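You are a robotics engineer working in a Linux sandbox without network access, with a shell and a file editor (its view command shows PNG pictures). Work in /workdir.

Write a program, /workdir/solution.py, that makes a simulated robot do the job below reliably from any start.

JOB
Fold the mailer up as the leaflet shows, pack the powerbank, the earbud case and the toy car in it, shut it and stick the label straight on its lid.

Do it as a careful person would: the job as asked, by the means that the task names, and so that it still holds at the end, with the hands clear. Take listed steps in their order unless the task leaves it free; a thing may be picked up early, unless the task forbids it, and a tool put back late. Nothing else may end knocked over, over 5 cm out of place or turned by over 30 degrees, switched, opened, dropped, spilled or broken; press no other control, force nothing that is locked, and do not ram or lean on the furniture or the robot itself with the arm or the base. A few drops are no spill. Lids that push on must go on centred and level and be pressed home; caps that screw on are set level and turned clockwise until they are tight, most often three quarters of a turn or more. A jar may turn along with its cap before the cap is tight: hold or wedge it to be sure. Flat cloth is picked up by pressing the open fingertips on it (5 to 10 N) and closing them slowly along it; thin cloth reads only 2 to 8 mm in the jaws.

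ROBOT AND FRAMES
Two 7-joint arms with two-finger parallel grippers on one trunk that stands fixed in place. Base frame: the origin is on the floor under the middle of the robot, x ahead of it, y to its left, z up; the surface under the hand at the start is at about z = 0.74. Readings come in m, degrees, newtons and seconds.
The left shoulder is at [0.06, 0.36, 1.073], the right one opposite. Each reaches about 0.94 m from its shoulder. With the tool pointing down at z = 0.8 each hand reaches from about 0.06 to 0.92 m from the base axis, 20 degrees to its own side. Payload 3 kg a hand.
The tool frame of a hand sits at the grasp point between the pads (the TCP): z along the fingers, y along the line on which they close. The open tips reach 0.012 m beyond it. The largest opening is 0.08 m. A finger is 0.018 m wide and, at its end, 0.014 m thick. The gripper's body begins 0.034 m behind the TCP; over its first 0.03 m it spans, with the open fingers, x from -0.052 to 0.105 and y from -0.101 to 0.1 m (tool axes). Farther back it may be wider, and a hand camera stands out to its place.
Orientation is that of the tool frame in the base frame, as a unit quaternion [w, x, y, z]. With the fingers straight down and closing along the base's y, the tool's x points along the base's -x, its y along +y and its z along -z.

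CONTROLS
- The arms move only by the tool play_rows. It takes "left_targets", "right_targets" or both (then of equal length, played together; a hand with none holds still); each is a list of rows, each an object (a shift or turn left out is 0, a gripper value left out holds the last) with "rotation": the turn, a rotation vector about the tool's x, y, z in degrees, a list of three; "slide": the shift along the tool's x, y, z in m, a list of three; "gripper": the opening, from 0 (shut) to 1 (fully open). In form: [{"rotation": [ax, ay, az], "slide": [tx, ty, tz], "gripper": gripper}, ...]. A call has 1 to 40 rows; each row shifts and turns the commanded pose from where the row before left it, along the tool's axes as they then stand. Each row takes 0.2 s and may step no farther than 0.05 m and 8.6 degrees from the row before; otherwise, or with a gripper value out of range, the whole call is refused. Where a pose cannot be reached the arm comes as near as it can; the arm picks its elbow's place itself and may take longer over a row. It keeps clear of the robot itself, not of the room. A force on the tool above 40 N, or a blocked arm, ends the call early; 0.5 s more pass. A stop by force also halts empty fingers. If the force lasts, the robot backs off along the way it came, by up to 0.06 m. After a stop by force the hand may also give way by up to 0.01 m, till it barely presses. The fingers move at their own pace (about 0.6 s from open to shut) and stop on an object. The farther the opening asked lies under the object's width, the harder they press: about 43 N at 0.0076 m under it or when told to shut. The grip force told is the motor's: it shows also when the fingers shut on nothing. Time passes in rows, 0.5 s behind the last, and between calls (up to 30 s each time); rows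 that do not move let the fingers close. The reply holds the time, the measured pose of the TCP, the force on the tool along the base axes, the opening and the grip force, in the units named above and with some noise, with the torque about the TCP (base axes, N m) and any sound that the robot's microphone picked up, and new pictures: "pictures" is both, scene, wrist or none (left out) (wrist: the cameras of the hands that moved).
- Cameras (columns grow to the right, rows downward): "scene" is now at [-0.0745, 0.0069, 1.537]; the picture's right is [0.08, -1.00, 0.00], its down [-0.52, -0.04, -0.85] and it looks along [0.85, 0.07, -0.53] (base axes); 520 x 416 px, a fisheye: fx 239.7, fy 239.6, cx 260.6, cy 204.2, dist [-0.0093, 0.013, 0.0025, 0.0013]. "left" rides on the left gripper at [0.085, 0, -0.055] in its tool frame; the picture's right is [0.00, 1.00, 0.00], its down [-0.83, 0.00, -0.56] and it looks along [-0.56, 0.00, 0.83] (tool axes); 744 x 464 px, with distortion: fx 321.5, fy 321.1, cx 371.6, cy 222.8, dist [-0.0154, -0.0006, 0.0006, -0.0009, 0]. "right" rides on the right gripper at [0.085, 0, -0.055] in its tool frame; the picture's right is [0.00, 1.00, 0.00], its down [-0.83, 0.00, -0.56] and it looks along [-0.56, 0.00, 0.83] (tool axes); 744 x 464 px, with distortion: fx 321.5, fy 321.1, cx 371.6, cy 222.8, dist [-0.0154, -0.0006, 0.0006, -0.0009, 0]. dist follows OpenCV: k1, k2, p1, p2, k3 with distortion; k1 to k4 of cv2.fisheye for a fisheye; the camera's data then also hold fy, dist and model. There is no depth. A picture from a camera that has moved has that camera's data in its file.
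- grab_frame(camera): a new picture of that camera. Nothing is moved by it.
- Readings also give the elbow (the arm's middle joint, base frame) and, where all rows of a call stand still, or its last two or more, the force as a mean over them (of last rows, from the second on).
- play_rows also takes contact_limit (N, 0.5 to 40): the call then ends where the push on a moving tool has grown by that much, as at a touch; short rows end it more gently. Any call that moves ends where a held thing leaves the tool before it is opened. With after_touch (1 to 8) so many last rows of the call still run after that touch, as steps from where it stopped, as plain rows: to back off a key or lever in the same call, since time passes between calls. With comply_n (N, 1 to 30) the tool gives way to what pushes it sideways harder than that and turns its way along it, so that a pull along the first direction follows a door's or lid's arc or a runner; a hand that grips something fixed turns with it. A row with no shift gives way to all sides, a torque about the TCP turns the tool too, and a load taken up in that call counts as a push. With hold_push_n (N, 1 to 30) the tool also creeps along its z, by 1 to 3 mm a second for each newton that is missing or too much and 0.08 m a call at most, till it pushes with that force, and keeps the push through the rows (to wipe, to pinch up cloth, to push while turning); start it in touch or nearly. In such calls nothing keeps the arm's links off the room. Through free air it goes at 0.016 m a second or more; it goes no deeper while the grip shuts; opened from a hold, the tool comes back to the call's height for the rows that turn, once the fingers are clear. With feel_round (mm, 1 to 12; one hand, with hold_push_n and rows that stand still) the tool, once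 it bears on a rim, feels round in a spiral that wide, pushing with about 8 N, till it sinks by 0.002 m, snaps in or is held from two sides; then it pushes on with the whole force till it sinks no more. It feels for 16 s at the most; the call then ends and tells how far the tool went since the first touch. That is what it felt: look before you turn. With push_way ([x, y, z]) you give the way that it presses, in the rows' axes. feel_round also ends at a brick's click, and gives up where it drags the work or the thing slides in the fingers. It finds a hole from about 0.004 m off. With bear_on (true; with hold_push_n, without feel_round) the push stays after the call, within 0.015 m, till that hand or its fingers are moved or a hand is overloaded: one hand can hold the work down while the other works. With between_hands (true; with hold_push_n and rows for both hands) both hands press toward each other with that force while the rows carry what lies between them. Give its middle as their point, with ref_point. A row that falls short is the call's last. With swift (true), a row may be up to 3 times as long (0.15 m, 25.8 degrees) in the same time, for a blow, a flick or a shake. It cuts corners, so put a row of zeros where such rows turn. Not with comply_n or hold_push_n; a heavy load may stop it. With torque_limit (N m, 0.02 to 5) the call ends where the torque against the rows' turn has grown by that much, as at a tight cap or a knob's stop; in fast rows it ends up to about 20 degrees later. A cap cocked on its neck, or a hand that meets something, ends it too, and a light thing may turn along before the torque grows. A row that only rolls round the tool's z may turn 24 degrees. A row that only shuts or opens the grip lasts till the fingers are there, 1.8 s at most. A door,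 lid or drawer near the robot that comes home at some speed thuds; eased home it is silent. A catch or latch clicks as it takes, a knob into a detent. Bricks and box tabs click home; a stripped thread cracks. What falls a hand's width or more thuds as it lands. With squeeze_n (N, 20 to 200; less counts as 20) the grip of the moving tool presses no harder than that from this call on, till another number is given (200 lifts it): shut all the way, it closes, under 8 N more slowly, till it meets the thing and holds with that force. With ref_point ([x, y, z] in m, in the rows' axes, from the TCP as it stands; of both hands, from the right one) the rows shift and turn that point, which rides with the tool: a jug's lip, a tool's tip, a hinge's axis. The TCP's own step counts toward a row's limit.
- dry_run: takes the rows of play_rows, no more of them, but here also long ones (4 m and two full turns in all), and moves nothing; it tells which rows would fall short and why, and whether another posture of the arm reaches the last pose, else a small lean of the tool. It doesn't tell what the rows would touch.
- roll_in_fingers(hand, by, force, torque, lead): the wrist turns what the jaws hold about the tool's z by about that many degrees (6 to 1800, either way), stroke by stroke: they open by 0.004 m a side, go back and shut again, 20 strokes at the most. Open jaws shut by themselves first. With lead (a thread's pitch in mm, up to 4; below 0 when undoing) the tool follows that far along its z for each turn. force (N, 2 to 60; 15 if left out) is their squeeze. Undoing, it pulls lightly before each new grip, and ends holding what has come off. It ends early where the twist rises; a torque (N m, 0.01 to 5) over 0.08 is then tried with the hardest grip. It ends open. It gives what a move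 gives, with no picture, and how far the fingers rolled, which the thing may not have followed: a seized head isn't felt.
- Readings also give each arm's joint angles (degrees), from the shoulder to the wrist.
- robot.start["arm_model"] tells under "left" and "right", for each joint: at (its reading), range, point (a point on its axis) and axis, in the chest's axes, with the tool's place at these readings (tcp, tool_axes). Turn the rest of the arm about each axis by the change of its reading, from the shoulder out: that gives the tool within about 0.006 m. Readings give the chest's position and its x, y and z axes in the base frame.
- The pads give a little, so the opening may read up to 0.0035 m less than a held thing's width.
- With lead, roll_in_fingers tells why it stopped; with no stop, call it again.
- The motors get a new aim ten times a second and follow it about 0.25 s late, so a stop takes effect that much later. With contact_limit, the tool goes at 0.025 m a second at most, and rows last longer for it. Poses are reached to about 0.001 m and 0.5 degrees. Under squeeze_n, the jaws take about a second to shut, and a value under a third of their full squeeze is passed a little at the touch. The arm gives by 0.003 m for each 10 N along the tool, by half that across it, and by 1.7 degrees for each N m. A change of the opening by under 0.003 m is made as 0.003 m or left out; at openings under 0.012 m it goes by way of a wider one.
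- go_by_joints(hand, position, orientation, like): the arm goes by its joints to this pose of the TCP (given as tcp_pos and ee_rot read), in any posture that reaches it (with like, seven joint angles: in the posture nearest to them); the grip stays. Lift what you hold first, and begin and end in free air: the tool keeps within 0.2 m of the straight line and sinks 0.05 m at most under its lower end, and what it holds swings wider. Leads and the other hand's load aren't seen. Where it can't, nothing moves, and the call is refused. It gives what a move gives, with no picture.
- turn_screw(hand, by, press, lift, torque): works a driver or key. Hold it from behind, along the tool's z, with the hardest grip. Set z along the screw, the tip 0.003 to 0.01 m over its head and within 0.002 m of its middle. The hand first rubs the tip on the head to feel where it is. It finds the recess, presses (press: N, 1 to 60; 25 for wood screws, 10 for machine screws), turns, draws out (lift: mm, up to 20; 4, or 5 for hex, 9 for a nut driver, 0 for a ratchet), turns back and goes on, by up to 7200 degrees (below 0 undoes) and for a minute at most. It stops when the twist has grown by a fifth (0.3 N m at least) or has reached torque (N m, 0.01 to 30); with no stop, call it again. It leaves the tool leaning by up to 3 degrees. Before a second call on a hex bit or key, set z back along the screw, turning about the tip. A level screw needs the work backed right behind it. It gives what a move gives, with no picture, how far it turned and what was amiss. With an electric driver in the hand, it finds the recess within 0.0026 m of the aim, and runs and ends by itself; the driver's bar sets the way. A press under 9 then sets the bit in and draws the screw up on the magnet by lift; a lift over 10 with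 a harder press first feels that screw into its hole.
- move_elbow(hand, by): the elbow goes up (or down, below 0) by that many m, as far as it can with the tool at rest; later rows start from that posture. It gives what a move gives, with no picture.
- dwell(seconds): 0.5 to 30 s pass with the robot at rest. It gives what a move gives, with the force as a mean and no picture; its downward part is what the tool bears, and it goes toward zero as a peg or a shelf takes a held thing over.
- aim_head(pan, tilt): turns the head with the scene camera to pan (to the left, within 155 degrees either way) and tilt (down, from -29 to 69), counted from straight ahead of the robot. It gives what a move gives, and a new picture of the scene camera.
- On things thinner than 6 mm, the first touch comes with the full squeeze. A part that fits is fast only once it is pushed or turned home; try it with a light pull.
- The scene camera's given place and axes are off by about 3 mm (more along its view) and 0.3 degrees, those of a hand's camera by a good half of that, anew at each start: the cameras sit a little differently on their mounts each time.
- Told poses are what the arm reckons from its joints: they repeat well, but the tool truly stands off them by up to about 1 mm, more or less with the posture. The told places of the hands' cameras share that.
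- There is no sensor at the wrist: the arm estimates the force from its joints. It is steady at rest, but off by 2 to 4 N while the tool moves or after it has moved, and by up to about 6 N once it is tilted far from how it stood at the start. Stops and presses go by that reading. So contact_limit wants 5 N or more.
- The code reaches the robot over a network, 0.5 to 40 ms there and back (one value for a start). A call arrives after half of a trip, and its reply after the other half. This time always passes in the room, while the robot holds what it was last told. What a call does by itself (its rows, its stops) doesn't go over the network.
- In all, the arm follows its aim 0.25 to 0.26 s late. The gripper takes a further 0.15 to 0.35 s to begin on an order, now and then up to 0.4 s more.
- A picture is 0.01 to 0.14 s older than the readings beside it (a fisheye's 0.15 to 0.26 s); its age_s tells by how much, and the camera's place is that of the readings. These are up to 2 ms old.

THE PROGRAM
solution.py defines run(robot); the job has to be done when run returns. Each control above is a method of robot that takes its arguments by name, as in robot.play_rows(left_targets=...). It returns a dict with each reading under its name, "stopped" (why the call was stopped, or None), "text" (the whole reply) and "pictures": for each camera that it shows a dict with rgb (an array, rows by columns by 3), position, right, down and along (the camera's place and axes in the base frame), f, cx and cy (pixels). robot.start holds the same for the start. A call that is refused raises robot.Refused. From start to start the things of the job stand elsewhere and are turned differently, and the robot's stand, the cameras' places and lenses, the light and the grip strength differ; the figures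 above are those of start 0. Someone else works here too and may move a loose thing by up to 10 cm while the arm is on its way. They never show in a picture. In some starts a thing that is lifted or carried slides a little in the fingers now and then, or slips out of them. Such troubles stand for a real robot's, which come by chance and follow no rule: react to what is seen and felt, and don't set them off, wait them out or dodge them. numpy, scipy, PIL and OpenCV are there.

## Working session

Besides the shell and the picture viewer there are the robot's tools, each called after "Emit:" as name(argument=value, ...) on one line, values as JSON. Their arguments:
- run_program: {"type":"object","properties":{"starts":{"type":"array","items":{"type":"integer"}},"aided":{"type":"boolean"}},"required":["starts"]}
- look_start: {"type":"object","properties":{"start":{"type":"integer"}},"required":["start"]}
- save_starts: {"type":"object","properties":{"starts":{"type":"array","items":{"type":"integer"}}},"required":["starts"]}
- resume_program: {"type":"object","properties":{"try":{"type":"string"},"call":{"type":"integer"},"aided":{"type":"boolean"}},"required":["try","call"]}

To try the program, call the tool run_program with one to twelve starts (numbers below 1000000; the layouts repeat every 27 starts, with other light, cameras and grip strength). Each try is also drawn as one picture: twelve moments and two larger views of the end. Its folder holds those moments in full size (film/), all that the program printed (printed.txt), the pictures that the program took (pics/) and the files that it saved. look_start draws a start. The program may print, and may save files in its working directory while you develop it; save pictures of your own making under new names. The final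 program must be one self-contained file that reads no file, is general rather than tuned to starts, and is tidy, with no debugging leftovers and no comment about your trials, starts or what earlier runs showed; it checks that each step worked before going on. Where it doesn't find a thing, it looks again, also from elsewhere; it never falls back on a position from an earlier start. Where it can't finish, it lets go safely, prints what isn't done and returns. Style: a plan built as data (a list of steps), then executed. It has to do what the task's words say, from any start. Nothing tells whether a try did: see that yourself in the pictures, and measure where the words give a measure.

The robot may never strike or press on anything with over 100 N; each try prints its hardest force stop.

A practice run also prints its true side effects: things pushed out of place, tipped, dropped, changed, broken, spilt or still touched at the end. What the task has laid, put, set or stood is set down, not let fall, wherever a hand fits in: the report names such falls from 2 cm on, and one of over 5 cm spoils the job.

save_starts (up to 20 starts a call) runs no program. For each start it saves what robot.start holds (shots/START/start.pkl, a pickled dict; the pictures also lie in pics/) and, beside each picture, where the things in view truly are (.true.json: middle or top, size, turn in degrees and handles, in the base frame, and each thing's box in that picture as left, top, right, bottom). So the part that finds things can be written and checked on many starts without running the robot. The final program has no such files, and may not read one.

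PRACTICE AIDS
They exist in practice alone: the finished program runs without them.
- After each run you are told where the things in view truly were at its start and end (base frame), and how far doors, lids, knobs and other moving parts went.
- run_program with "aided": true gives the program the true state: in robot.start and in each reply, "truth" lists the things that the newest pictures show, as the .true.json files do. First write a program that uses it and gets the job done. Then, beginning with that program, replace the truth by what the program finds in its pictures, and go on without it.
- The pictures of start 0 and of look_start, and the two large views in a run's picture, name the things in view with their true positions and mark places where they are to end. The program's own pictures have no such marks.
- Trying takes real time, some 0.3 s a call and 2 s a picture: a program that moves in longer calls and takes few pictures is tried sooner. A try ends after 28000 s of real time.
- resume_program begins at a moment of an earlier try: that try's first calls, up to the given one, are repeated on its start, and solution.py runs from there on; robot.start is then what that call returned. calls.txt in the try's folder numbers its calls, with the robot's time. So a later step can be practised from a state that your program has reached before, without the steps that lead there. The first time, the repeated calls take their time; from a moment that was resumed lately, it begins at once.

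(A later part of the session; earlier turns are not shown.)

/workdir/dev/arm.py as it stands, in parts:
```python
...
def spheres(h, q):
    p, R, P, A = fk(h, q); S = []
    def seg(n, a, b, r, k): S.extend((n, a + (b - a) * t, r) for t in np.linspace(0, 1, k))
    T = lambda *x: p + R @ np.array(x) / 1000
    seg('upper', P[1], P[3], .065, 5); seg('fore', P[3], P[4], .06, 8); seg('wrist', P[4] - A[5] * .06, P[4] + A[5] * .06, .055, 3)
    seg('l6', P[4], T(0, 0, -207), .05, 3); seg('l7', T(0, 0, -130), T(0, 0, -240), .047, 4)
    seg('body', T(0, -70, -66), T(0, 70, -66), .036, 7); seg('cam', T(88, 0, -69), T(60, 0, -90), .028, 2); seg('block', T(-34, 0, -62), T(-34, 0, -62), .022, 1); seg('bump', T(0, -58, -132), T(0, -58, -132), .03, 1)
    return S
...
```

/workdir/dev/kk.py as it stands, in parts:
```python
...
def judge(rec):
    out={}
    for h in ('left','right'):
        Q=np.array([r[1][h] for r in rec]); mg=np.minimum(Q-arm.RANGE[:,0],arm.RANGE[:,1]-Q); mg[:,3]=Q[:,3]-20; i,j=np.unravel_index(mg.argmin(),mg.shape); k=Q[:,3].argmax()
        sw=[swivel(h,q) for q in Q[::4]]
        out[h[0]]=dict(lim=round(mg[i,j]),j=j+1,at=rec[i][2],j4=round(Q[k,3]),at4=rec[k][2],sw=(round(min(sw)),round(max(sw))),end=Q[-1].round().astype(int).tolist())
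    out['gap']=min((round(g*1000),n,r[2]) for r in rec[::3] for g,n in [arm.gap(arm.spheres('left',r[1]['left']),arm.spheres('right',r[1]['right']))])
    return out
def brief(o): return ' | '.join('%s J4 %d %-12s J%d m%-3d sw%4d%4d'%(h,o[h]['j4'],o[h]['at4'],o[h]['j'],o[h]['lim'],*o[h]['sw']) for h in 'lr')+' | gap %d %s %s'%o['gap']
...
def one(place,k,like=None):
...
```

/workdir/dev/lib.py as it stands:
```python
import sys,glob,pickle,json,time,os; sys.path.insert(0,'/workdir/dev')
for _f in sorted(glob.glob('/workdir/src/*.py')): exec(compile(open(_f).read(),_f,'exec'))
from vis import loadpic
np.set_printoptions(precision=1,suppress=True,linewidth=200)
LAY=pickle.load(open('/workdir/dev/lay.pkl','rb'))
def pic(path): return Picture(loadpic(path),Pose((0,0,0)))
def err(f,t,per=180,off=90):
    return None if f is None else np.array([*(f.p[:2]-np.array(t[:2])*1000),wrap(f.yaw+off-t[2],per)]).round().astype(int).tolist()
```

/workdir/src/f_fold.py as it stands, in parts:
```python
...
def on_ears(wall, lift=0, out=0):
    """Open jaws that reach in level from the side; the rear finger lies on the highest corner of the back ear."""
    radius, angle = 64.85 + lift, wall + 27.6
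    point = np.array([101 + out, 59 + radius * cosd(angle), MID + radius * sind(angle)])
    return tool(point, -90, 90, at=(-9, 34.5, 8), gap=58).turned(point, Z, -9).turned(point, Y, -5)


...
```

View /workdir/v/a.png

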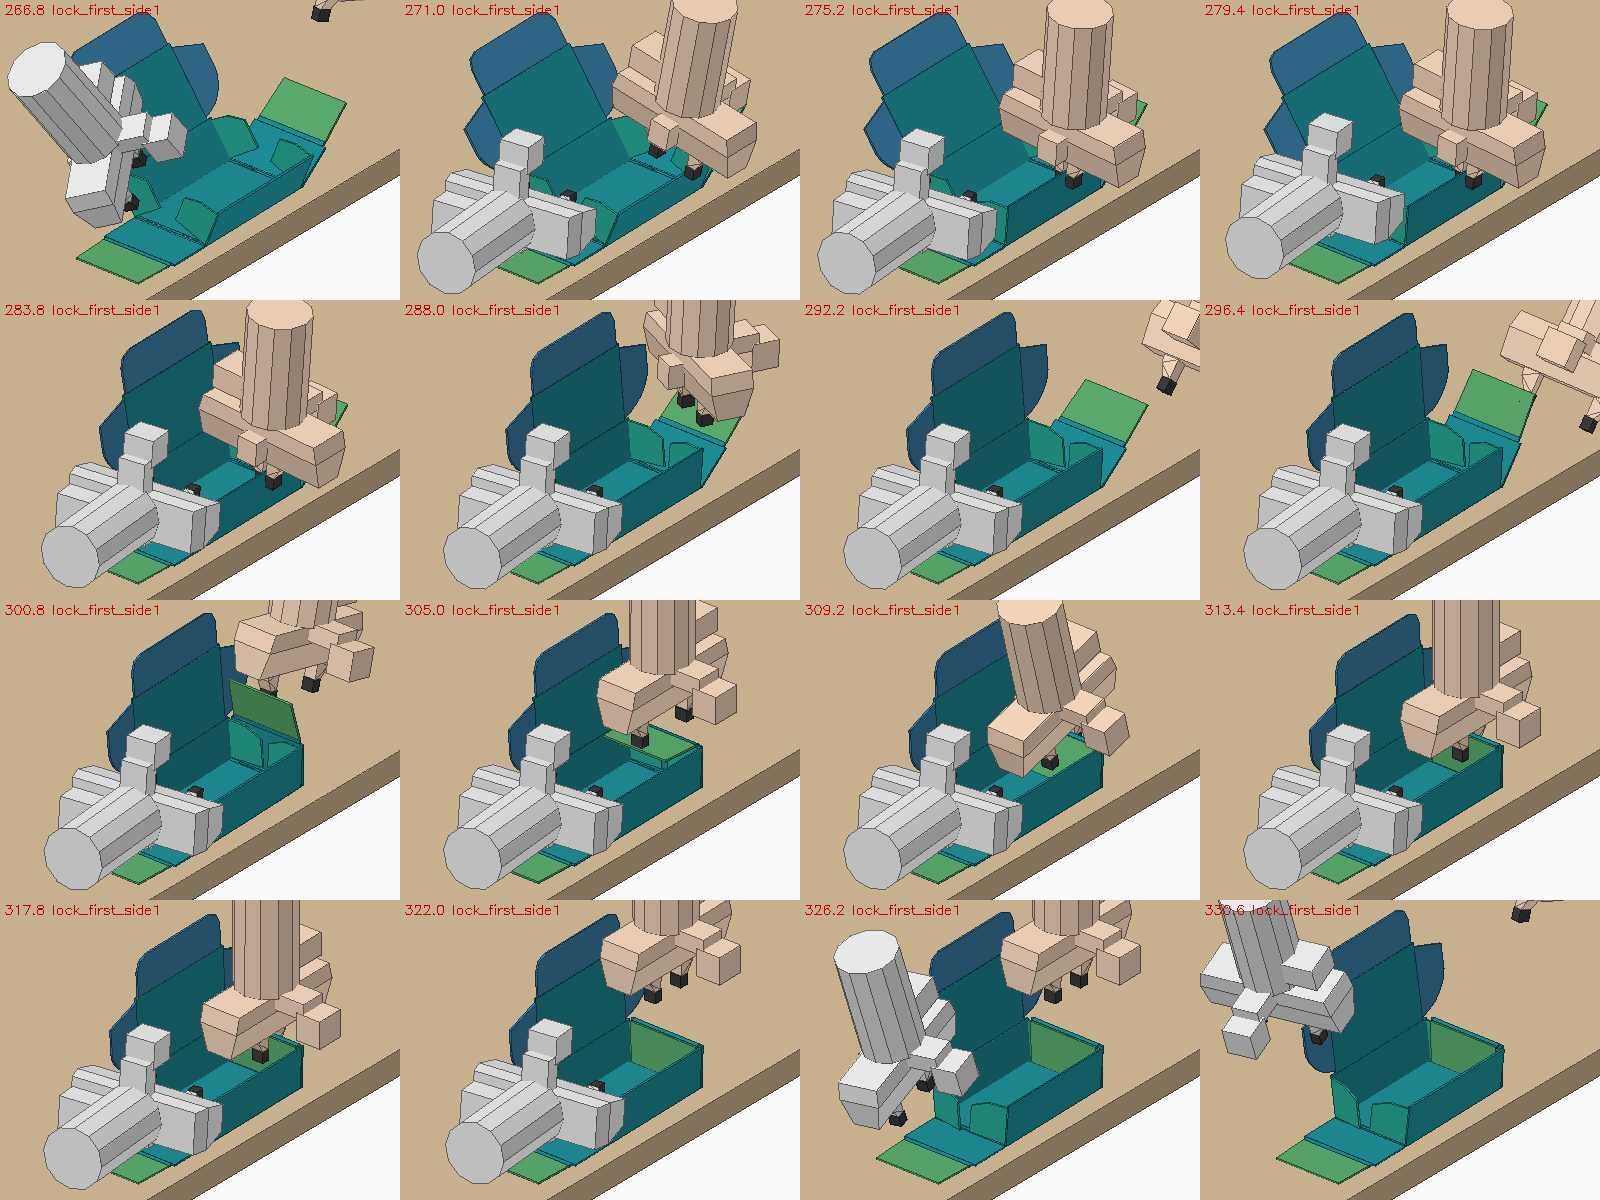

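```bash
cd /workdir && cat dev/arm.py | head -70; cat dev/grid.py; sed -n 1,80p dev/kk.py; ls runs/053_start3/film
```

```text
import numpy as np, pickle
from scipy.spatial.transform import Rotation as Rot
AM = pickle.load(open('/workdir/shots/0/start.pkl', 'rb'))['arm_model']
CH = np.array([0, 0, 1.0728]); RANGE = np.array(AM['left']['range'])
M = {h: {k: np.array(v, float) for k, v in a.items()} for h, a in AM.items()}
HOME = {h: np.array([0, -15, 0, 130, 0, 65, 0.]) for h in M}
def rod(a, t):
    K = np.array([[0, -a[2], a[1]], [a[2], 0, -a[0]], [-a[1], a[0], 0]]); return np.eye(3) + np.sin(t) * K + (1 - np.cos(t)) * K @ K
def fk(h, q):
    m = M[h]; R = np.eye(3); t = CH.copy(); P = []; A = []
    for p, a, d in zip(m['point'], m['axis'], np.radians(q - m['at'])):
        P.append(R @ p + t); A.append(R @ a); S = rod(a / np.linalg.norm(a), d); t = t + R @ (p - S @ p); R = R @ S
    return R @ m['tcp'] + t, R @ m['tool_axes'].T, np.array(P), np.array(A)
def margin(q): return np.minimum(q - RANGE[:, 0], RANGE[:, 1] - q)
def ik(h, p, R, q, n=30):
    q = q.copy()
    for i in range(n):
        a, S, P, A = fk(h, q); e = np.r_[p - a, Rot.from_matrix(R @ S.T).as_rotvec() * .2]
        if i > 1 and np.linalg.norm(e) < 3e-4: break
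        J = np.vstack([np.cross(A, a - P).T, A.T * .2]); Ji = J.T @ np.linalg.inv(J @ J.T + 1e-4 * np.eye(6))
        mg = margin(q); z = np.sign(RANGE.mean(1) - q) * np.maximum(0, 25 - mg) * .004; z[2] -= np.radians(q[2]) * .03
        dq = Ji @ e + (z - Ji @ (J @ z)) * (i < 3); q = np.clip(q + np.degrees(dq) / max(1, np.abs(dq).max() / .3), RANGE[:, 0], RANGE[:, 1])
    return q, np.linalg.norm(e)
def spheres(h, q):
    p, R, P, A = fk(h, q); S = []
    def seg(n, a, b, r, k): S.extend((n, a + (b - a) * t, r) for t in np.linspace(0, 1, k))
    T = lambda *x: p + R @ np.array(x) / 1000
    seg('upper', P[1], P[3], .065, 5); seg('fore', P[3], P[4], .06, 8); seg('wrist', P[4] - A[5] * .06, P[4] + A[5] * .06, .055, 3)
    seg('l6', P[4], T(0, 0, -207), .05, 3); seg('l7', T(0, 0, -130), T(0, 0, -240), .047, 4)
    seg('body', T(0, -70, -66), T(0, 70, -66), .036, 7); seg('cam', T(88, 0, -69), T(60, 0, -90), .028, 2); seg('block', T(-34, 0, -62), T(-34, 0, -62), .022, 1); seg('bump', T(0, -58, -132), T(0, -58, -132), .03, 1)
    return S
def gap(a, b):
    D = np.linalg.norm(np.array([x[1] for x in a])[:, None] - np.array([x[1] for x in b]), axis=2) - np.array([x[2] for x in a])[:, None] - np.array([x[2] for x in b])
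    i, j = np.unravel_index(D.argmin(), D.shape); return D[i, j], a[i][0] + '-' + b[j][0]
from kk import *
like=(20,-15,0,155,25,35,-85)
PL={0:[(350,20),(400,20),(550,20),(380,80)],2:[(400,0),(420,0),(420,100),(400,20),(390,60),(440,85),(460,60),(540,60),(390,110),(470,125)],4:[(480,0),(490,30),(520,20),(500,70),(520,130),(540,200),(560,200),(560,20)]}
for k,(n,_) in enumerate(STEPS):
    if k in PL: pl=PL[k]; print(' '*20,*[str(p).ljust(17) for p in pl])
    if sys.argv[1:] and str(k) not in sys.argv[1:]: continue
    O=[judge(one(p,k,{1:like,-1:like})) for p in pl]
    def f(o):
        a=max('lr',key=lambda h:o[h]['j4']); b=min('lr',key=lambda h:o[h]['lim'])
        return ('%s%d %s%d:%d g%d'%(a,o[a]['j4'],b,o[b]['j'],o[b]['lim'],o['gap'][0])).ljust(17)
    print(n.ljust(20),*map(f,O))
"""kinematic evaluation with the min-norm controller"""
from lib import *
import arm, mock
M=arm.M
KK={h:[(np.array([[0,-a[2],a[1]],[a[2],0,-a[0]],[-a[1],a[0],0]])) for a in M[h]['axis']/np.linalg.norm(M[h]['axis'],axis=1,keepdims=True)] for h in M}
KK={h:(np.array(k),np.array(k)@np.array(k)) for h,k in KK.items()}
def fk(h,q):
    m=M[h]; d=np.radians(q-m['at']); S=np.eye(3)+np.sin(d)[:,None,None]*KK[h][0]+(1-np.cos(d))[:,None,None]*KK[h][1]
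    T=np.zeros((7,4,4)); T[:,:3,:3]=S; T[:,:3,3]=m['point']-(S@m['point'][...,None])[...,0]; T[:,3,3]=1; T[0,2,3]+=1.0728
    for i in range(1,7): T[i]=T[i-1]@T[i]
    R=T[:,:3,:3]; return R[6]@m['tcp']+T[6,:3,3],R[6]@m['tool_axes'].T,(R@m['point'][...,None])[...,0]+T[:,:3,3],(R@m['axis'][...,None])[...,0]
def step(h,q,T,n=6):
    for i in range(n):
        a,S,P,A=fk(h,q); e=np.r_[T.p/1000-a,cv2.Rodrigues(T.R@S.T)[0].ravel()]
        if abs(e).max()<1e-3: break
        r=a-P; J=np.vstack([(A[:,[1,2,0]]*r[:,[2,0,1]]-A[:,[2,0,1]]*r[:,[1,2,0]]).T,A.T]); dq=J.T@np.linalg.solve(J@J.T+1e-6*np.eye(6),e)
        q=q+np.degrees(dq)/max(1,abs(dq).max()/.12)
    return q
def nearest(h,T,like):
    like=np.array(like,float); q=step(h,like,T,80)
    for i in range(25): q=step(h,q+np.clip(.5*(like-q),-8,8),T,20)
    return q
class Fake:
    class Refused(Exception): pass
    def __init__(s):
        s.P={'left':on_table(500,360)*tool((0,0,300),gap=80),'right':on_table(500,-360)*tool((0,0,300),gap=80)}; s.rec=[]
        s.Q={h:nearest(h,s.P[h],arm.HOME[h]) for h in s.P}; s.start=s.reply(); s.where=''
    def reply(s):
        r={'stopped':None,'text':'click every row is in reach'}
        for h,p in s.P.items(): r.update({h+'_tcp_pos':p.p/1000,h+'_ee_rot':mock.wq(p.R),h+'_width':.0055,h+'_joint angles':s.Q[h],h+'_ft_force':[0,0,0]})
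        return r
    def tag(s):
        f=sys._getframe(); t=''
        while f:
            if '/src/' in f.f_code.co_filename and f.f_code.co_name not in('perform','run','<lambda>','attempt'): t=f'{f.f_code.co_name[:8]}:{f.f_lineno}'
            f=f.f_back
        return t
    def go_by_joints(s,hand,position,orientation,like):
        w,x,y,z=orientation; s.P[hand]=Pose(np.array(position)*1000,Rotation.from_quat([x,y,z,w]).as_matrix(),s.P[hand].gap); s.Q[hand]=nearest(hand,s.P[hand],like)
        s.rec.append((dict(s.P),dict(s.Q),s.tag())); return s.reply()
    def play_rows(s,left_targets=None,right_targets=None,**k):
        T={h:t for h,t in (('left',left_targets),('right',right_targets)) if t}; tag=s.tag()
        for i in range(len(next(iter(T.values())))):
            for h,t in T.items():
                assert np.linalg.norm(t[i]['slide'])<=.05 and np.linalg.norm(t[i]['rotation'])<=8.6
                s.P[h]=s.P[h]*Pose(np.array(t[i]['slide'])*1000,rot(t[i]['rotation'],1),t[i].get('gripper',s.P[h].gap/80)*80); s.Q[h]=step(h,s.Q[h],s.P[h])
            s.rec.append((dict(s.P),dict(s.Q),tag))
        return s.reply()
    def dry_run(s,**k): return s.reply()
    def dwell(s,**k): return s.reply()
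def swivel(h,q):
    a,S,P,A=fk(h,q); ax=P[4]-P[1]; ax/=np.linalg.norm(ax); e=P[3]-P[1]; up=Z-ax*ax[2]
    return np.degrees(np.arctan2(e@np.cross(ax,up),e@up))*(1 if h=='right' else -1)   # + = outward
def judge(rec):
    out={}
    for h in ('left','right'):
        Q=np.array([r[1][h] for r in rec]); mg=np.minimum(Q-arm.RANGE[:,0],arm.RANGE[:,1]-Q); mg[:,3]=Q[:,3]-20; i,j=np.unravel_index(mg.argmin(),mg.shape); k=Q[:,3].argmax()
        sw=[swivel(h,q) for q in Q[::4]]
        out[h[0]]=dict(lim=round(mg[i,j]),j=j+1,at=rec[i][2],j4=round(Q[k,3]),at4=rec[k][2],sw=(round(min(sw)),round(max(sw))),end=Q[-1].round().astype(int).tolist())
    out['gap']=min((round(g*1000),n,r[2]) for r in rec[::3] for g,n in [arm.gap(arm.spheres('left',r[1]['left']),arm.spheres('right',r[1]['right']))])
    return out
def brief(o): return ' | '.join('%s J4 %d %-12s J%d m%-3d sw%4d%4d'%(h,o[h]['j4'],o[h]['at4'],o[h]['j'],o[h]['lim'],*o[h]['sw']) for h in 'lr')+' | gap %d %s %s'%o['gap']
STEPS=[('lift_front_wall',{}),('crease_front_wall',{}),('start_back_crease',{'front wall':71}),('crease_back_wall',{'back wall':16}),('crease_ears,1',{'back wall':66}),('crease_ears,-1',{'back wall':56,'front wall':64}),
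 ('crease_side_wall,1',{'front wall':58,'back wall':48}),('lock_first_side,1',{'front wall':63}),('lock_second_side,-1',{'front wall':87,'back wall':87}),('crease_flap',{'back wall':91}),('crease_wing,1',{}),('crease_wing,-1',{}),('tuck_wings',{}),('shut_lid',{'lid':40})]
def new(place):
    r=Fake(); job=Job(r); job.box=on_table(*place); job.measure=lambda *a,**k:None; return r,job
def one(place,k,like=None):
    r,job=new(place)
    for n,a in STEPS[:k+1]: job.angles.update(a)
    job.look()
    if like is not None:
        for h in job.hands(RIGHT): h.swing(h.aim,mirror(like[h.side],h.side))
    r.rec=[]; name,*args=n.split(','); eval(f'{name}(job,{",".join(args)})')
    if k+1<len(STEPS): job.angles.update(STEPS[k+1][1])
    job.look(); return r.rec
def mirror(q,side): return np.array(q,float)
00_0s.png
01_27s.png
02_51s.png
03_85s.png
04_121s.png
05_164s.png
06_205s.png
07_280s.png
08_368s.png
09_461s.png
10_497s.png
11_528s.png
```

```bash
cd /workdir && cat > dev/t.py <<'E'
from kk import *
like=(20,-15,0,155,25,35,-85)
for p in [(510,18),(530,20),(520,120),(530,216)]:
    rec=one(p,7,{1:like,-1:like}); print(p,brief(judge(rec)))
    print(min((round((c[2]-r-.74)*1000),n) for x in rec[::3] for n,c,r in arm.spheres('left',x[1]['left']) if n in('wrist','l6','l7','fore')), rec[len(rec)//2][1]['left'].round())
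E
python3 dev/t.py; ./build from=053_start4:201 "plan=PLAN[:]=steps('roll the right')"
```

```text
Traceback (most recent call last):
  File "/workdir/dev/t.py", line 4, in <module>
    rec=one(p,7,{1:like,-1:like}); print(p,brief(judge(rec)))
  File "/workdir/dev/kk.py", line 73, in one
    r.rec=[]; name,*args=n.split(','); eval(f'{name}(job,{",".join(args)})')
                                       ~~~~^^^^^^^^^^^^^^^^^^^^^^^^^^^^^^^^^
  File "<string>", line 1, in <module>
  File "/workdir/src/f_fold.py", line 261, in lock_first_side
    raise Trouble('the ears have slipped from under the fingers')
lib.Trouble: the ears have slipped from under the fingers
```

```bash
cd /workdir && sed -i "s|r.update({h+'_tcp_pos':p.p/1000,|r.update({h+'_tcp_pos':(p.p+1.5*Z*(len(s.rec)>0))/1000,|" dev/kk.py && python3 dev/t.py
```

```text
(510, 18) l J4 152 look:57      J2 m60  sw  -1   4 | r J4 153 lock_fir:259 J6 m44  sw  -4   7 | gap 99 body-block lock_fir:256
(30, 'l7') [  0.  37.   6. 132. 102.  79.   9.]
(530, 20) l J4 148 look:57      J2 m58  sw  -2   3 | r J4 149 lock_fir:259 J6 m42  sw  -6   6 | gap 99 body-block lock_fir:256
(30, 'l7') [  1.  39.   5. 129. 102.  79.  11.]
(520, 120) l J4 149 look:57      J2 m59  sw  -5   3 | r J4 148 lock_fir:259 J6 m50  sw -11   5 | gap 99 body-block lock_fir:256
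(30, 'l7') [ -6.  38.  -2. 131.  91.  86.  11.]
(530, 216) l J4 144 lock_fir:251 J2 m56  sw -11   4 | r J4 139 lock_fir:259 J2 m47  sw -16   3 | gap 99 body-block lock_fir:256
(30, 'l7') [ -9.  41. -11. 125.  83.  94.  13.]
```

```bash
cd /workdir && sed -i 's/.turned(point, Z, -9).turned(point, Y, -5)/.turned(point, Z, -9).turned(point, Y, -1)/' src/f_fold.py && ./build from=053_start4:201 "plan=PLAN[:]=steps('roll the right')"
```

```text
(no output)
```

Emit:
resume_program(try="053_start4", call=201, aided=true)

```text
start 4: the program ran to its end; ended at 838 s after 231 calls; force stops 0; side effects: none; picture: runs/054_start4/film.png
truly, at the start (base frame, m): mailer middle [0.497, -0.129, 0.741], turned -80.0 degrees; powerbank middle [0.629, 0.243, 0.75], turned 89.0 degrees; mailer inside top [0.501, -0.128, 0.743], turned -80.0 degrees; earbud case middle [0.396, 0.241, 0.751], turned -134.0 degrees; toy car middle [0.634, 0.126, 0.752], turned 126.0 degrees; label middle [0.669, -0.444, 0.815], turned -115.0 degrees; mailer left inner wall middle [0.463, 0.073, 0.741], turned to 0.0 degrees (shut 90.0, open 0.0); mailer left back ear middle [0.564, 0.011, 0.741], turned to 0.0 degrees (shut 90.0, open 0.0); mailer left wall top middle [0.469, 0.039, 0.741], turned to 0.0 degrees (shut 90.0, open 0.0); mailer left lid wing middle [0.655, 0.015, 0.741], turned to 0.0 degrees (shut 90.0, open 0.0); mailer left outer wall middle [0.474, 0.004, 0.741], turned to -0.0 degrees (shut 90.0, open 0.0); mailer right back ear middle [0.606, -0.238, 0.741], turned to 0.0 degrees (shut 90.0, open 0.0); mailer right inner wall middle [0.531, -0.33, 0.741], turned to 0.0 degrees (shut 90.0, open 0.0); mailer right wall top middle [0.525, -0.296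, 0.741], turned to 0.0 degrees (shut 90.0, open 0.0); mailer right outer wall middle [0.519, -0.262, 0.741], turned to -0.0 degrees (shut 90.0, open 0.0); label feeder middle [0.705, -0.461, 0.777], turned -115.0 degrees
truly, at the end (base frame, m): label middle [0.53, -0.007, 0.804], turned -87.0 degrees; mailer left wall top middle [0.521, 0.094, 0.805], turned to 80.3 degrees (shut 90.0, open 0.0); mailer right wall top middle [0.534, -0.106, 0.805], turned to 80.5 degrees (shut 90.0, open 0.0); mailer left outer wall middle [0.521, 0.097, 0.773], turned to 89.6 degrees (shut 90.0, open 0.0); mailer right outer wall middle [0.534, -0.11, 0.773], turned to 89.6 degrees (shut 90.0, open 0.0); mailer left lid wing middle [0.523, 0.086, 0.779], turned to 89.1 degrees (shut 90.0, open 0.0); mailer left inner wall middle [0.522, 0.09, 0.775], turned to 99.0 degrees (shut 90.0, open 0.0); mailer right lid wing middle [0.534, -0.098, 0.779], turned to 89.1 degrees (shut 90.0, open 0.0); mailer right inner wall middle [0.534, -0.102, 0.775], turned to 98.8 degrees (shut 90.0, open 0.0); mailer lid middle [0.528, -0.006, 0.802], turned to 91.5 degrees (shut 90.0, open 0.0); mailer front wall middle [0.468, -0.01, 0.773], turned to 89.4 degrees (shut 90.0, open 0.0); mailer tuck flap middle [0.471, -0.01, 0.772], turned to 88.1 degrees (shut 90.0, open 0.0); mailer back wall middle [0.586, -0.003, 0.773], turned to 90.8 degrees (shut 90.0, open 0.0); label feeder middle [0.705, -0.461, 0.777], turned -115.0 degrees; leaflet middle [0.896, 0.057, 0.873], turned -74.0 degrees
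truly, parts that move: mailer left inner wall turns from 90 (shut) to 0 (open) degrees: 0 at the start, 0 to 109.6 on the way, 99 at the end; mailer left back ear turns from 90 (shut) to 0 (open) degrees: 0 at the start, -1.1 to 172 on the way, 89.5 at the end; mailer left wall top turns from 90 (shut) to 0 (open) degrees: 0 at the start, -0.2 to 99.4 on the way, 80.3 at the end; mailer left lid wing turns from 90 (shut) to 0 (open) degrees: 0 at the start, 0 to 108.8 on the way, 89.1 at the end; mailer left outer wall turns from 90 (shut) to 0 (open) degrees: -0 at the start, -0 to 90.4 on the way, 89.6 at the end; mailer right back ear turns from 90 (shut) to 0 (open) degrees: 0 at the start, -4.2 to 171.7 on the way, 89.5 at the end; mailer right inner wall turns from 90 (shut) to 0 (open) degrees: 0 at the start, 0 to 110.6 on the way, 98.8 at the end; mailer right wall top turns from 90 (shut) to 0 (open) degrees: 0 at the start, -0.2 to 92.1 on the way, 80.5 at the end
```

```bash
cd /workdir && ./logs 60 260
```

```text
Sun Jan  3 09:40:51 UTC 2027
#### 054_start4
== roll the right wall over call 201 t389
  ! 220 play_rows ['heard: click, click']
    true (523.0 17.0 -90.0) BW=87 RBE=87 LBE=88 FW=87 RFE=90 LFE=89 ROW=90 RWT=80 RIW=99  ?RBE,L,LOW,LWT
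== roll the left wall over call 229 t457
    true (522.0 18.0 -90.0) BW=89 RBE=87 LBE=88 FW=87 RFE=90 LFE=90 ROW=90 RWT=80 RIW=99 LOW=90 LWT=77 LIW=102  ?BW,RBE,LBE,L,RIW
== pack the powerbank call 255 t512
    true (522.0 18.0 -90.0) BW=89 RBE=87 LBE=88 FW=87 RFE=90 LFE=90 ROW=90 RWT=80 RIW=99 LOW=90 LWT=77 LIW=102  ?BW,RBE,LBE,L,RIW
== pack the earbud case call 277 t543
    true (522.0 18.0 -90.0) BW=89 RBE=87 LBE=88 FW=87 RFE=90 LFE=90 ROW=90 RWT=80 RIW=99 LOW=90 LWT=77 LIW=102  ?BW,RBE,LBE,L,RIW
== pack the toy car call 299 t572
    true (522.0 18.0 -90.0) BW=89 RBE=87 LBE=88 FW=87 RFE=90 LFE=90 ROW=90 RWT=80 RIW=99 LOW=90 LWT=77 LIW=102  ?BW,RBE,LBE,L,RIW
== crease the tuck flap call 321 t605
    true (525.0 18.0 -90.0) BW=89 RBE=87 LBE=88 FW=88 RFE=90 LFE=90 TF=45 ROW=90 RWT=80 RIW=99 LOW=90 LWT=78 LIW=101  ?BW,RBE,LBE,L,RIW
== crease the right wing call 332 t628
    true (525.0 16.0 -90.0) BW=89 RBE=87 LBE=88 FW=88 RFE=90 LFE=90 TF=45 RLW=54 ROW=90 RWT=80 RIW=99 LOW=90 LWT=79 LIW=100  ?BW,RBE,LBE,L,RIW
== crease the left wing call 344 t658
    true (524.0 17.0 -90.0) BW=89 RBE=87 LBE=88 FW=88 RFE=90 LFE=90 TF=45 RLW=54 ROW=90 RWT=80 RIW=99 LLW=55 LOW=90 LWT=79 LIW=100  ?BW,RBE,LBE,L,RIW
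== tuck the wings in call 356 t688
    true (529.0 21.0 -89.0) BW=89 RBE=87 LBE=88 FW=88 RFE=90 LFE=90 L=40 TF=45 RLW=84 ROW=90 RWT=80 RIW=99 LLW=85 LOW=90 LWT=79 LIW=100  ?BW,RBE,LBE,L,TF
== shut the lid call 370 t718
  ! 377 play_rows ['heard: click, click']
    true (527.0 -6.0 -86.0) BW=91 RBE=87 LBE=88 FW=89 RFE=90 LFE=90 L=91 TF=88 RLW=89 ROW=90 RWT=80 RIW=99 LLW=89 LOW=90 LWT=80 LIW=99  ?RBE,LBE,RFE
== peel the label off call 386 t760
  ! 390 dry_run ['every row is in reach']
== lay the label on the lid call 396 t778
    true (527.0 -6.0 -86.0) BW=91 RBE=87 LBE=88 FW=89 RFE=90 LFE=90 L=91 TF=88 RLW=89 ROW=90 RWT=80 RIW=99 LLW=89 LOW=90 LWT=80 LIW=99 NO POSE ?RBE,LBE,RFE,LFE,TF,RLW,ROW,LLW,LIW
    true (527.0 -6.0 -86.0) BW=91 RBE=87 LBE=88 FW=89 RFE=90 LFE=90 L=92 TF=88 RLW=89 ROW=90 RWT=80 RIW=99 LLW=89 LOW=90 LWT=80 LIW=99 NO POSE ?RBE,LBE,RFE,LFE
== press the label on call 415 t814
    true (527.0 -6.0 -86.0) BW=91 RBE=87 LBE=88 FW=89 RFE=90 LFE=90 L=92 TF=88 RLW=89 ROW=90 RWT=80 RIW=99 LLW=89 LOW=90 LWT=80 LIW=99 NO POSE ?RBE,LBE,RFE,LFE
== check the label call 431 t837
END
```

View /workdir/runs/054_start4/film.png

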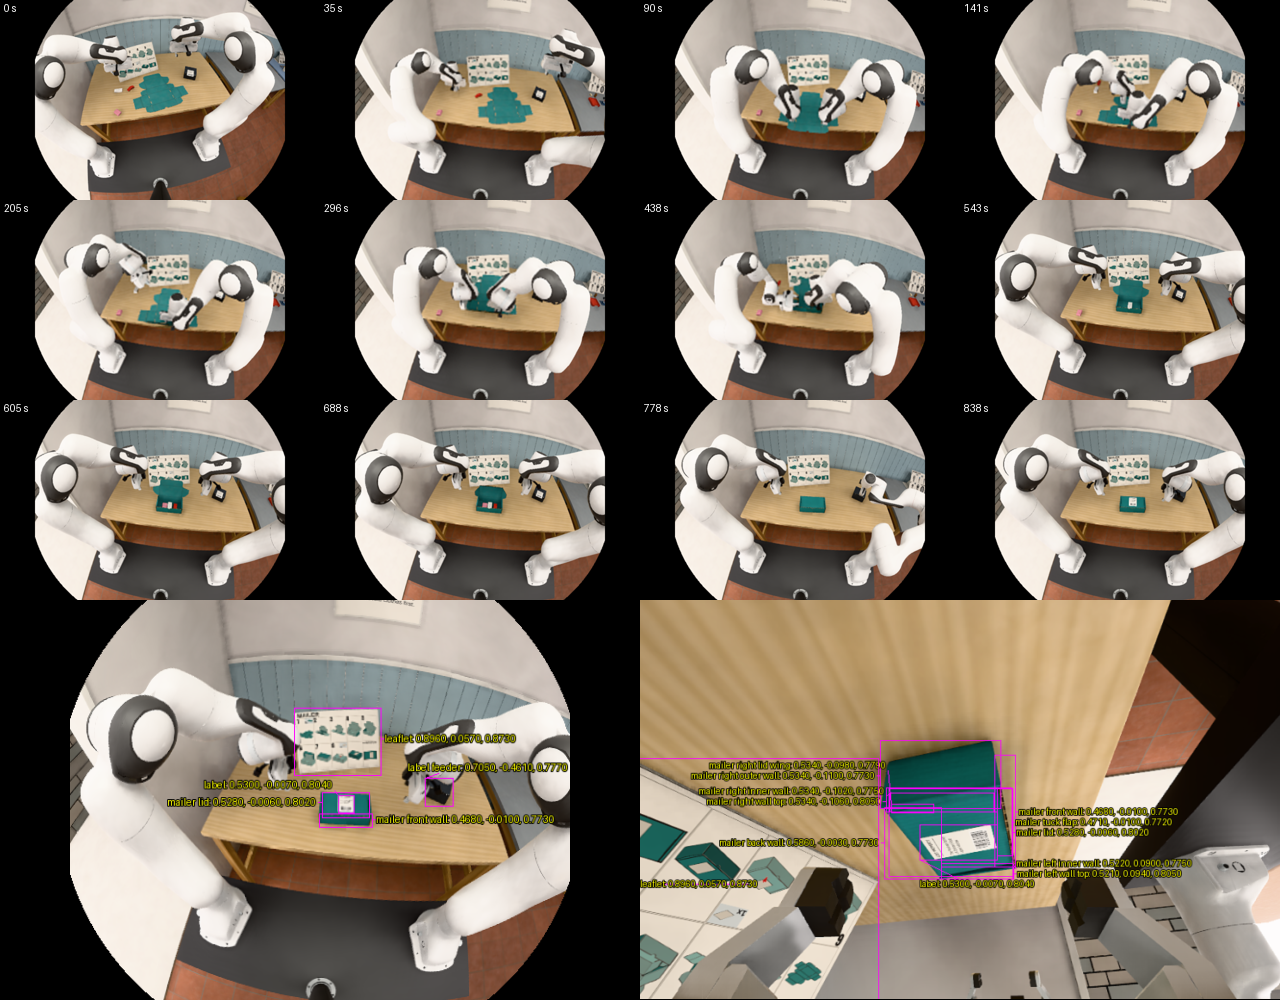

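```bash
cd /workdir && ./tr 054_start4 204-250; ./tr 054_start4 "shut"
```

```text
# 054_start4
204 L[510.3 191.1 97.5] f[1 -3 0] w58 R[456.6 -12.1 52.0] f[-1 -0 -2] w12
205 L[510.3 191.1 97.5] f[1 -3 0] w58 R[456.6 -12.1 52.1] f[-0 0 -1] w3
206 L[510.3 191.2 97.5] f[1 -3 0] w58 R[461.5 -12.0 52.7] f[-2 0 -1] w3
207 L[558.6 121.3 79.8] f[1 -2 -1] w58 R[461.5 -12.4 52.6] f[-1 1 -1] w3
208 L[557.5 120.2 75.6] f[2 -2 10] w58 R[461.4 -12.4 52.6] f[-2 1 -0] w3
209 L[524.6 120.2 71.5] f[5 -3 11] w57 R[461.0 -12.5 52.2] f[-2 1 -1] w3
210 L[524.3 120.3 71.3] f[6 -3 14] w57 R[460.6 -12.4 52.4] f[-3 0 -1] w3
211 L[523.6 120.3 71.4] f[3 -2 15] w57 R[460.6 -12.3 52.6] f[-2 0 -1] w40
212 L[523.4 120.3 71.4] f[4 -2 15] w57 R[456.5 -12.6 125.7] f[0 -1 -2] w40
213 L[524.0 120.1 71.4] f[1 -1 16] w57 R[436.9 -243.6 21.2] f[-0 -0 -1] w80
214 L[523.7 120.1 71.4] f[4 -3 15] w57 R[436.9 -214.1 26.1] f[1 0 -2] w80
215 L[523.5 120.1 71.4] f[3 -2 15] w57 R[523.2 -131.7 113.5] f[0 -1 -2] w80
216 L[523.7 120.1 71.3] f[2 -2 18] w57 R[523.0 -131.8 113.5] f[0 -1 -2] w80
217 L[523.9 120.1 71.3] f[2 -2 19] w57 R[523.0 -74.9 81.7] f[-2 -1 0] w80
218 L[523.6 120.1 71.2] f[1 -2 19] w57 R[522.8 -72.7 47.7] f[-1 -1 1] w38
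219 L[523.8 120.1 71.4] f[2 -1 18] w57 R[523.1 -83.6 43.5] f[-1 -4 7] w9
220 L[523.8 120.1 71.2] f[2 -2 18] w57 R[523.0 -83.4 42.2] f[1 -3 2] w9
221 L[523.8 120.1 71.2] f[2 -2 18] w56 R[523.2 -82.4 41.0] f[-0 0 -1] w40
222 L[523.9 120.1 71.2] f[2 -1 18] w56 R[522.8 -81.7 150.4] f[-0 -1 -0] w40
223 L[509.2 190.4 97.9] f[-0 -4 -0] w58 R[523.4 -81.7 150.1] f[-1 -1 -0] w40
224 L[492.6 288.8 141.6] f[0 -0 -1] w58 R[523.5 -81.7 150.0] f[-1 -1 -1] w40
225 L[497.2 233.3 261.6] f[0 -1 1] w80 R[497.6 -198.4 261.0] f[-1 -0 0] w80
226 L[497.2 233.5 261.4] f[1 -1 0] w80 R[497.7 -199.3 262.3] f[-0 -1 0] w80
230 L[437.9 277.8 20.7] f[-0 -1 1] w80 R[498.3 -199.4 261.7] f[0 -0 -1] w80
231 L[437.9 277.7 20.9] f[0 -1 0] w80 R[459.6 -55.0 86.4] f[1 0 -1] w48
232 L[437.9 277.7 20.9] f[0 -1 0] w80 R[461.3 -54.6 54.3] f[1 0 -1] w12
233 L[437.9 277.7 20.9] f[0 -1 0] w80 R[461.2 -54.6 54.3] f[1 0 -1] w3
234 L[437.8 277.7 20.9] f[0 -1 0] w80 R[481.0 -54.8 85.3] f[-0 -0 -2] w3
235 L[438.3 252.3 20.7] f[1 4 -1] w80 R[481.5 -58.0 85.8] f[1 -6 -2] w3
236 L[437.8 250.1 20.6] f[1 -1 -1] w80 R[461.4 -55.4 54.1] f[0 -0 -1] w3
237 L[523.0 165.4 112.9] f[0 1 -1] w80 R[461.0 -55.0 54.1] f[-0 0 2] w3
238 L[522.3 108.3 80.9] f[2 -0 -0] w80 R[461.3 -55.3 54.1] f[0 -0 2] w3
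239 L[522.2 106.6 46.2] f[-0 -2 -0] w39 R[461.0 -54.1 54.2] f[-0 2 2] w3
240 L[523.2 117.0 43.7] f[0 2 11] w10 R[461.1 -54.6 54.2] f[-1 1 2] w3
241 L[523.4 117.2 41.9] f[-1 1 5] w9 R[461.1 -54.9 54.2] f[-1 -0 2] w3
242 L[523.3 117.1 41.9] f[-0 2 11] w9 R[461.1 -55.0 54.2] f[-1 0 2] w3
243 L[523.3 117.1 41.9] f[-2 3 16] w9 R[461.1 -55.0 54.2] f[-1 0 2] w3
244 L[523.3 117.1 41.8] f[-4 4 21] w9 R[461.1 -55.0 54.2] f[-0 -0 2] w3
245 L[523.3 117.0 41.8] f[-5 5 25] w9 R[461.1 -55.0 54.2] f[0 -0 2] w3
246 L[523.4 117.0 41.8] f[-7 6 30] w9 R[461.1 -55.0 54.2] f[0 -0 1] w3
247 L[523.4 117.0 41.5] f[-9 7 34] w9 R[461.1 -55.0 54.2] f[1 -0 1] w3
248 L[523.9 117.8 41.2] f[-1 -1 -0] w40 R[461.4 -54.6 54.2] f[0 0 2] w3
249 L[521.9 116.3 138.0] f[1 -0 -1] w40 R[461.4 -54.5 54.2] f[0 2 2] w3
250 L[522.0 116.2 137.6] f[1 -0 -1] w40 R[461.2 -54.6 54.1] f[0 1 -1] w40
# 054_start4
371 L[606.1 104.3 50.0] f[1 -2 0] w0 R[499.2 -201.6 201.5] f[-2 0 1] w80
372 L[597.9 104.3 50.1] f[2 -3 0] w0 R[499.3 -201.7 201.5] f[-1 0 1] w80
373 L[597.8 104.0 50.3] f[0 -4 1] w0 R[522.2 36.3 167.1] f[0 -0 1] w62
374 L[597.9 104.1 50.2] f[0 -2 1] w0 R[500.7 35.6 138.0] f[-1 -2 1] w62
375 L[598.3 104.4 50.4] f[2 -2 0] w0 R[503.9 35.6 125.3] f[-4 -2 3] w40
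376 L[598.1 104.3 50.3] f[2 -1 1] w0 R[489.0 35.6 93.2] f[-2 -0 2] w42
377 L[597.8 104.0 50.3] f[1 -2 0] w0 R[480.3 35.2 88.0] f[-1 1 3] w56
378 L[585.1 268.0 161.1] f[0 -1 1] w0 R[480.3 35.2 87.8] f[-1 0 3] w56
379 L[585.0 268.4 161.0] f[0 -1 1] w0 R[478.4 35.2 77.2] f[-1 -2 2] w60
380 L[585.1 268.4 160.9] f[0 -1 1] w0 R[478.4 35.2 75.0] f[-1 -2 3] w60
381 L[585.1 268.4 160.9] f[0 -1 1] w0 R[483.2 35.1 102.7] f[-1 -1 -1] w60
382 L[585.2 268.4 160.8] f[0 -1 1] w0 R[482.9 34.5 163.2] f[-1 -1 -1] w60
383 L[503.9 239.0 201.5] f[-0 -1 -1] w80 R[505.0 -196.9 201.7] f[-1 0 -0] w80
```

```bash
cd /workdir && grep -n -A22 "^def shut" dev/fold.py | head -60
```

```text
264:def shut(b, s=1, psi=111, u=-15):
265-    h = HAND[s]; d = lambda a: np.array([0, -sind(a), cosd(a)]); o = np.array([u, 59, 64.4])
266-    K = lambda v, back=0: about(b.F, grip_pose(b.F, (64, v, 56), -90, 76, 0, (9, -14, 12 + back), 0, -s), (-64 * s, v, 0), Z, -20 * s)
267-    b.path(HAND[-s], [grip_pose(b.F, (240, 60, 150), -45, 30, gap=0, side=-s), K(80, 60), K(70)]); b.path(HAND[-s], [K(61.5)], step=.003)
268-    A = lambda phi: o + 80 * d(phi) + 1.4 * d(phi - 90)
269-    T = lambda phi, pitch=0, gap=80, up=0: grip_pose(b.F, A(phi) + up * Z, 90, 0, pitch, (0, -gap / 2, 12), gap, s)
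270-    def V(phi, psi, up=0):
271-        e = o + 114.5 * d(phi) + 33 * d(phi + psi) + 1.4 * d(phi + psi - 90) - A(phi)
272-        return T(phi, np.degrees(np.arctan2(e[2], -e[1])), np.linalg.norm(e), up)
273-    b.path(h, [V(35, 50, 70), V(35, 50, 10)]); b.path(h, [V(x, 50) for x in range(35, 51, 3)], step=.005); b.st(); b.truth('scene')
274-    b.path(h, [V(50, x) for x in np.linspace(52, psi, 22)]); b.st(); b.truth('scene')
275-    for i in range(2):
276-        r = b.path(h, [V(x, ramp(x, 64, 70, psi, psi - 3)) for x in range(51 + 10 * i, 61 + 10 * i)]); b.st(); b.truth('scene')
277-    b.path(h, [V(70 + 6 * t, psi - 3 - 40 * t) for t in np.linspace(0.1, 1, 10)]); b.st(); b.truth('scene')
278-    b.path(HAND[-s], [K(70), K(80, 80)])
279-    for x in (80, 88, 91, 92, 93):
280-        r = b.path(h, [T(x, 0, 60)], step=.0015); b.st(); b.truth('scene')
281-    b.path(h, [T(x, 0, 60) for x in range(90, 70, -2)]); rise(b, s); b.truth('scene')
282-    park(b, 1, -1); b.truth('scene left right'); log(b.truth('scene').values())
283-
284-def cam_pose(eye, at, up):
285-    """tool pose whose hand camera sits at eye and looks at `at`; up = world direction of tool +x (roughly)"""
286-    a = unit(np.array(at) - eye); x = unit(np.array(up) - a * (a @ up)); C = np.stack([x, np.cross(a, x), a], 1)
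```

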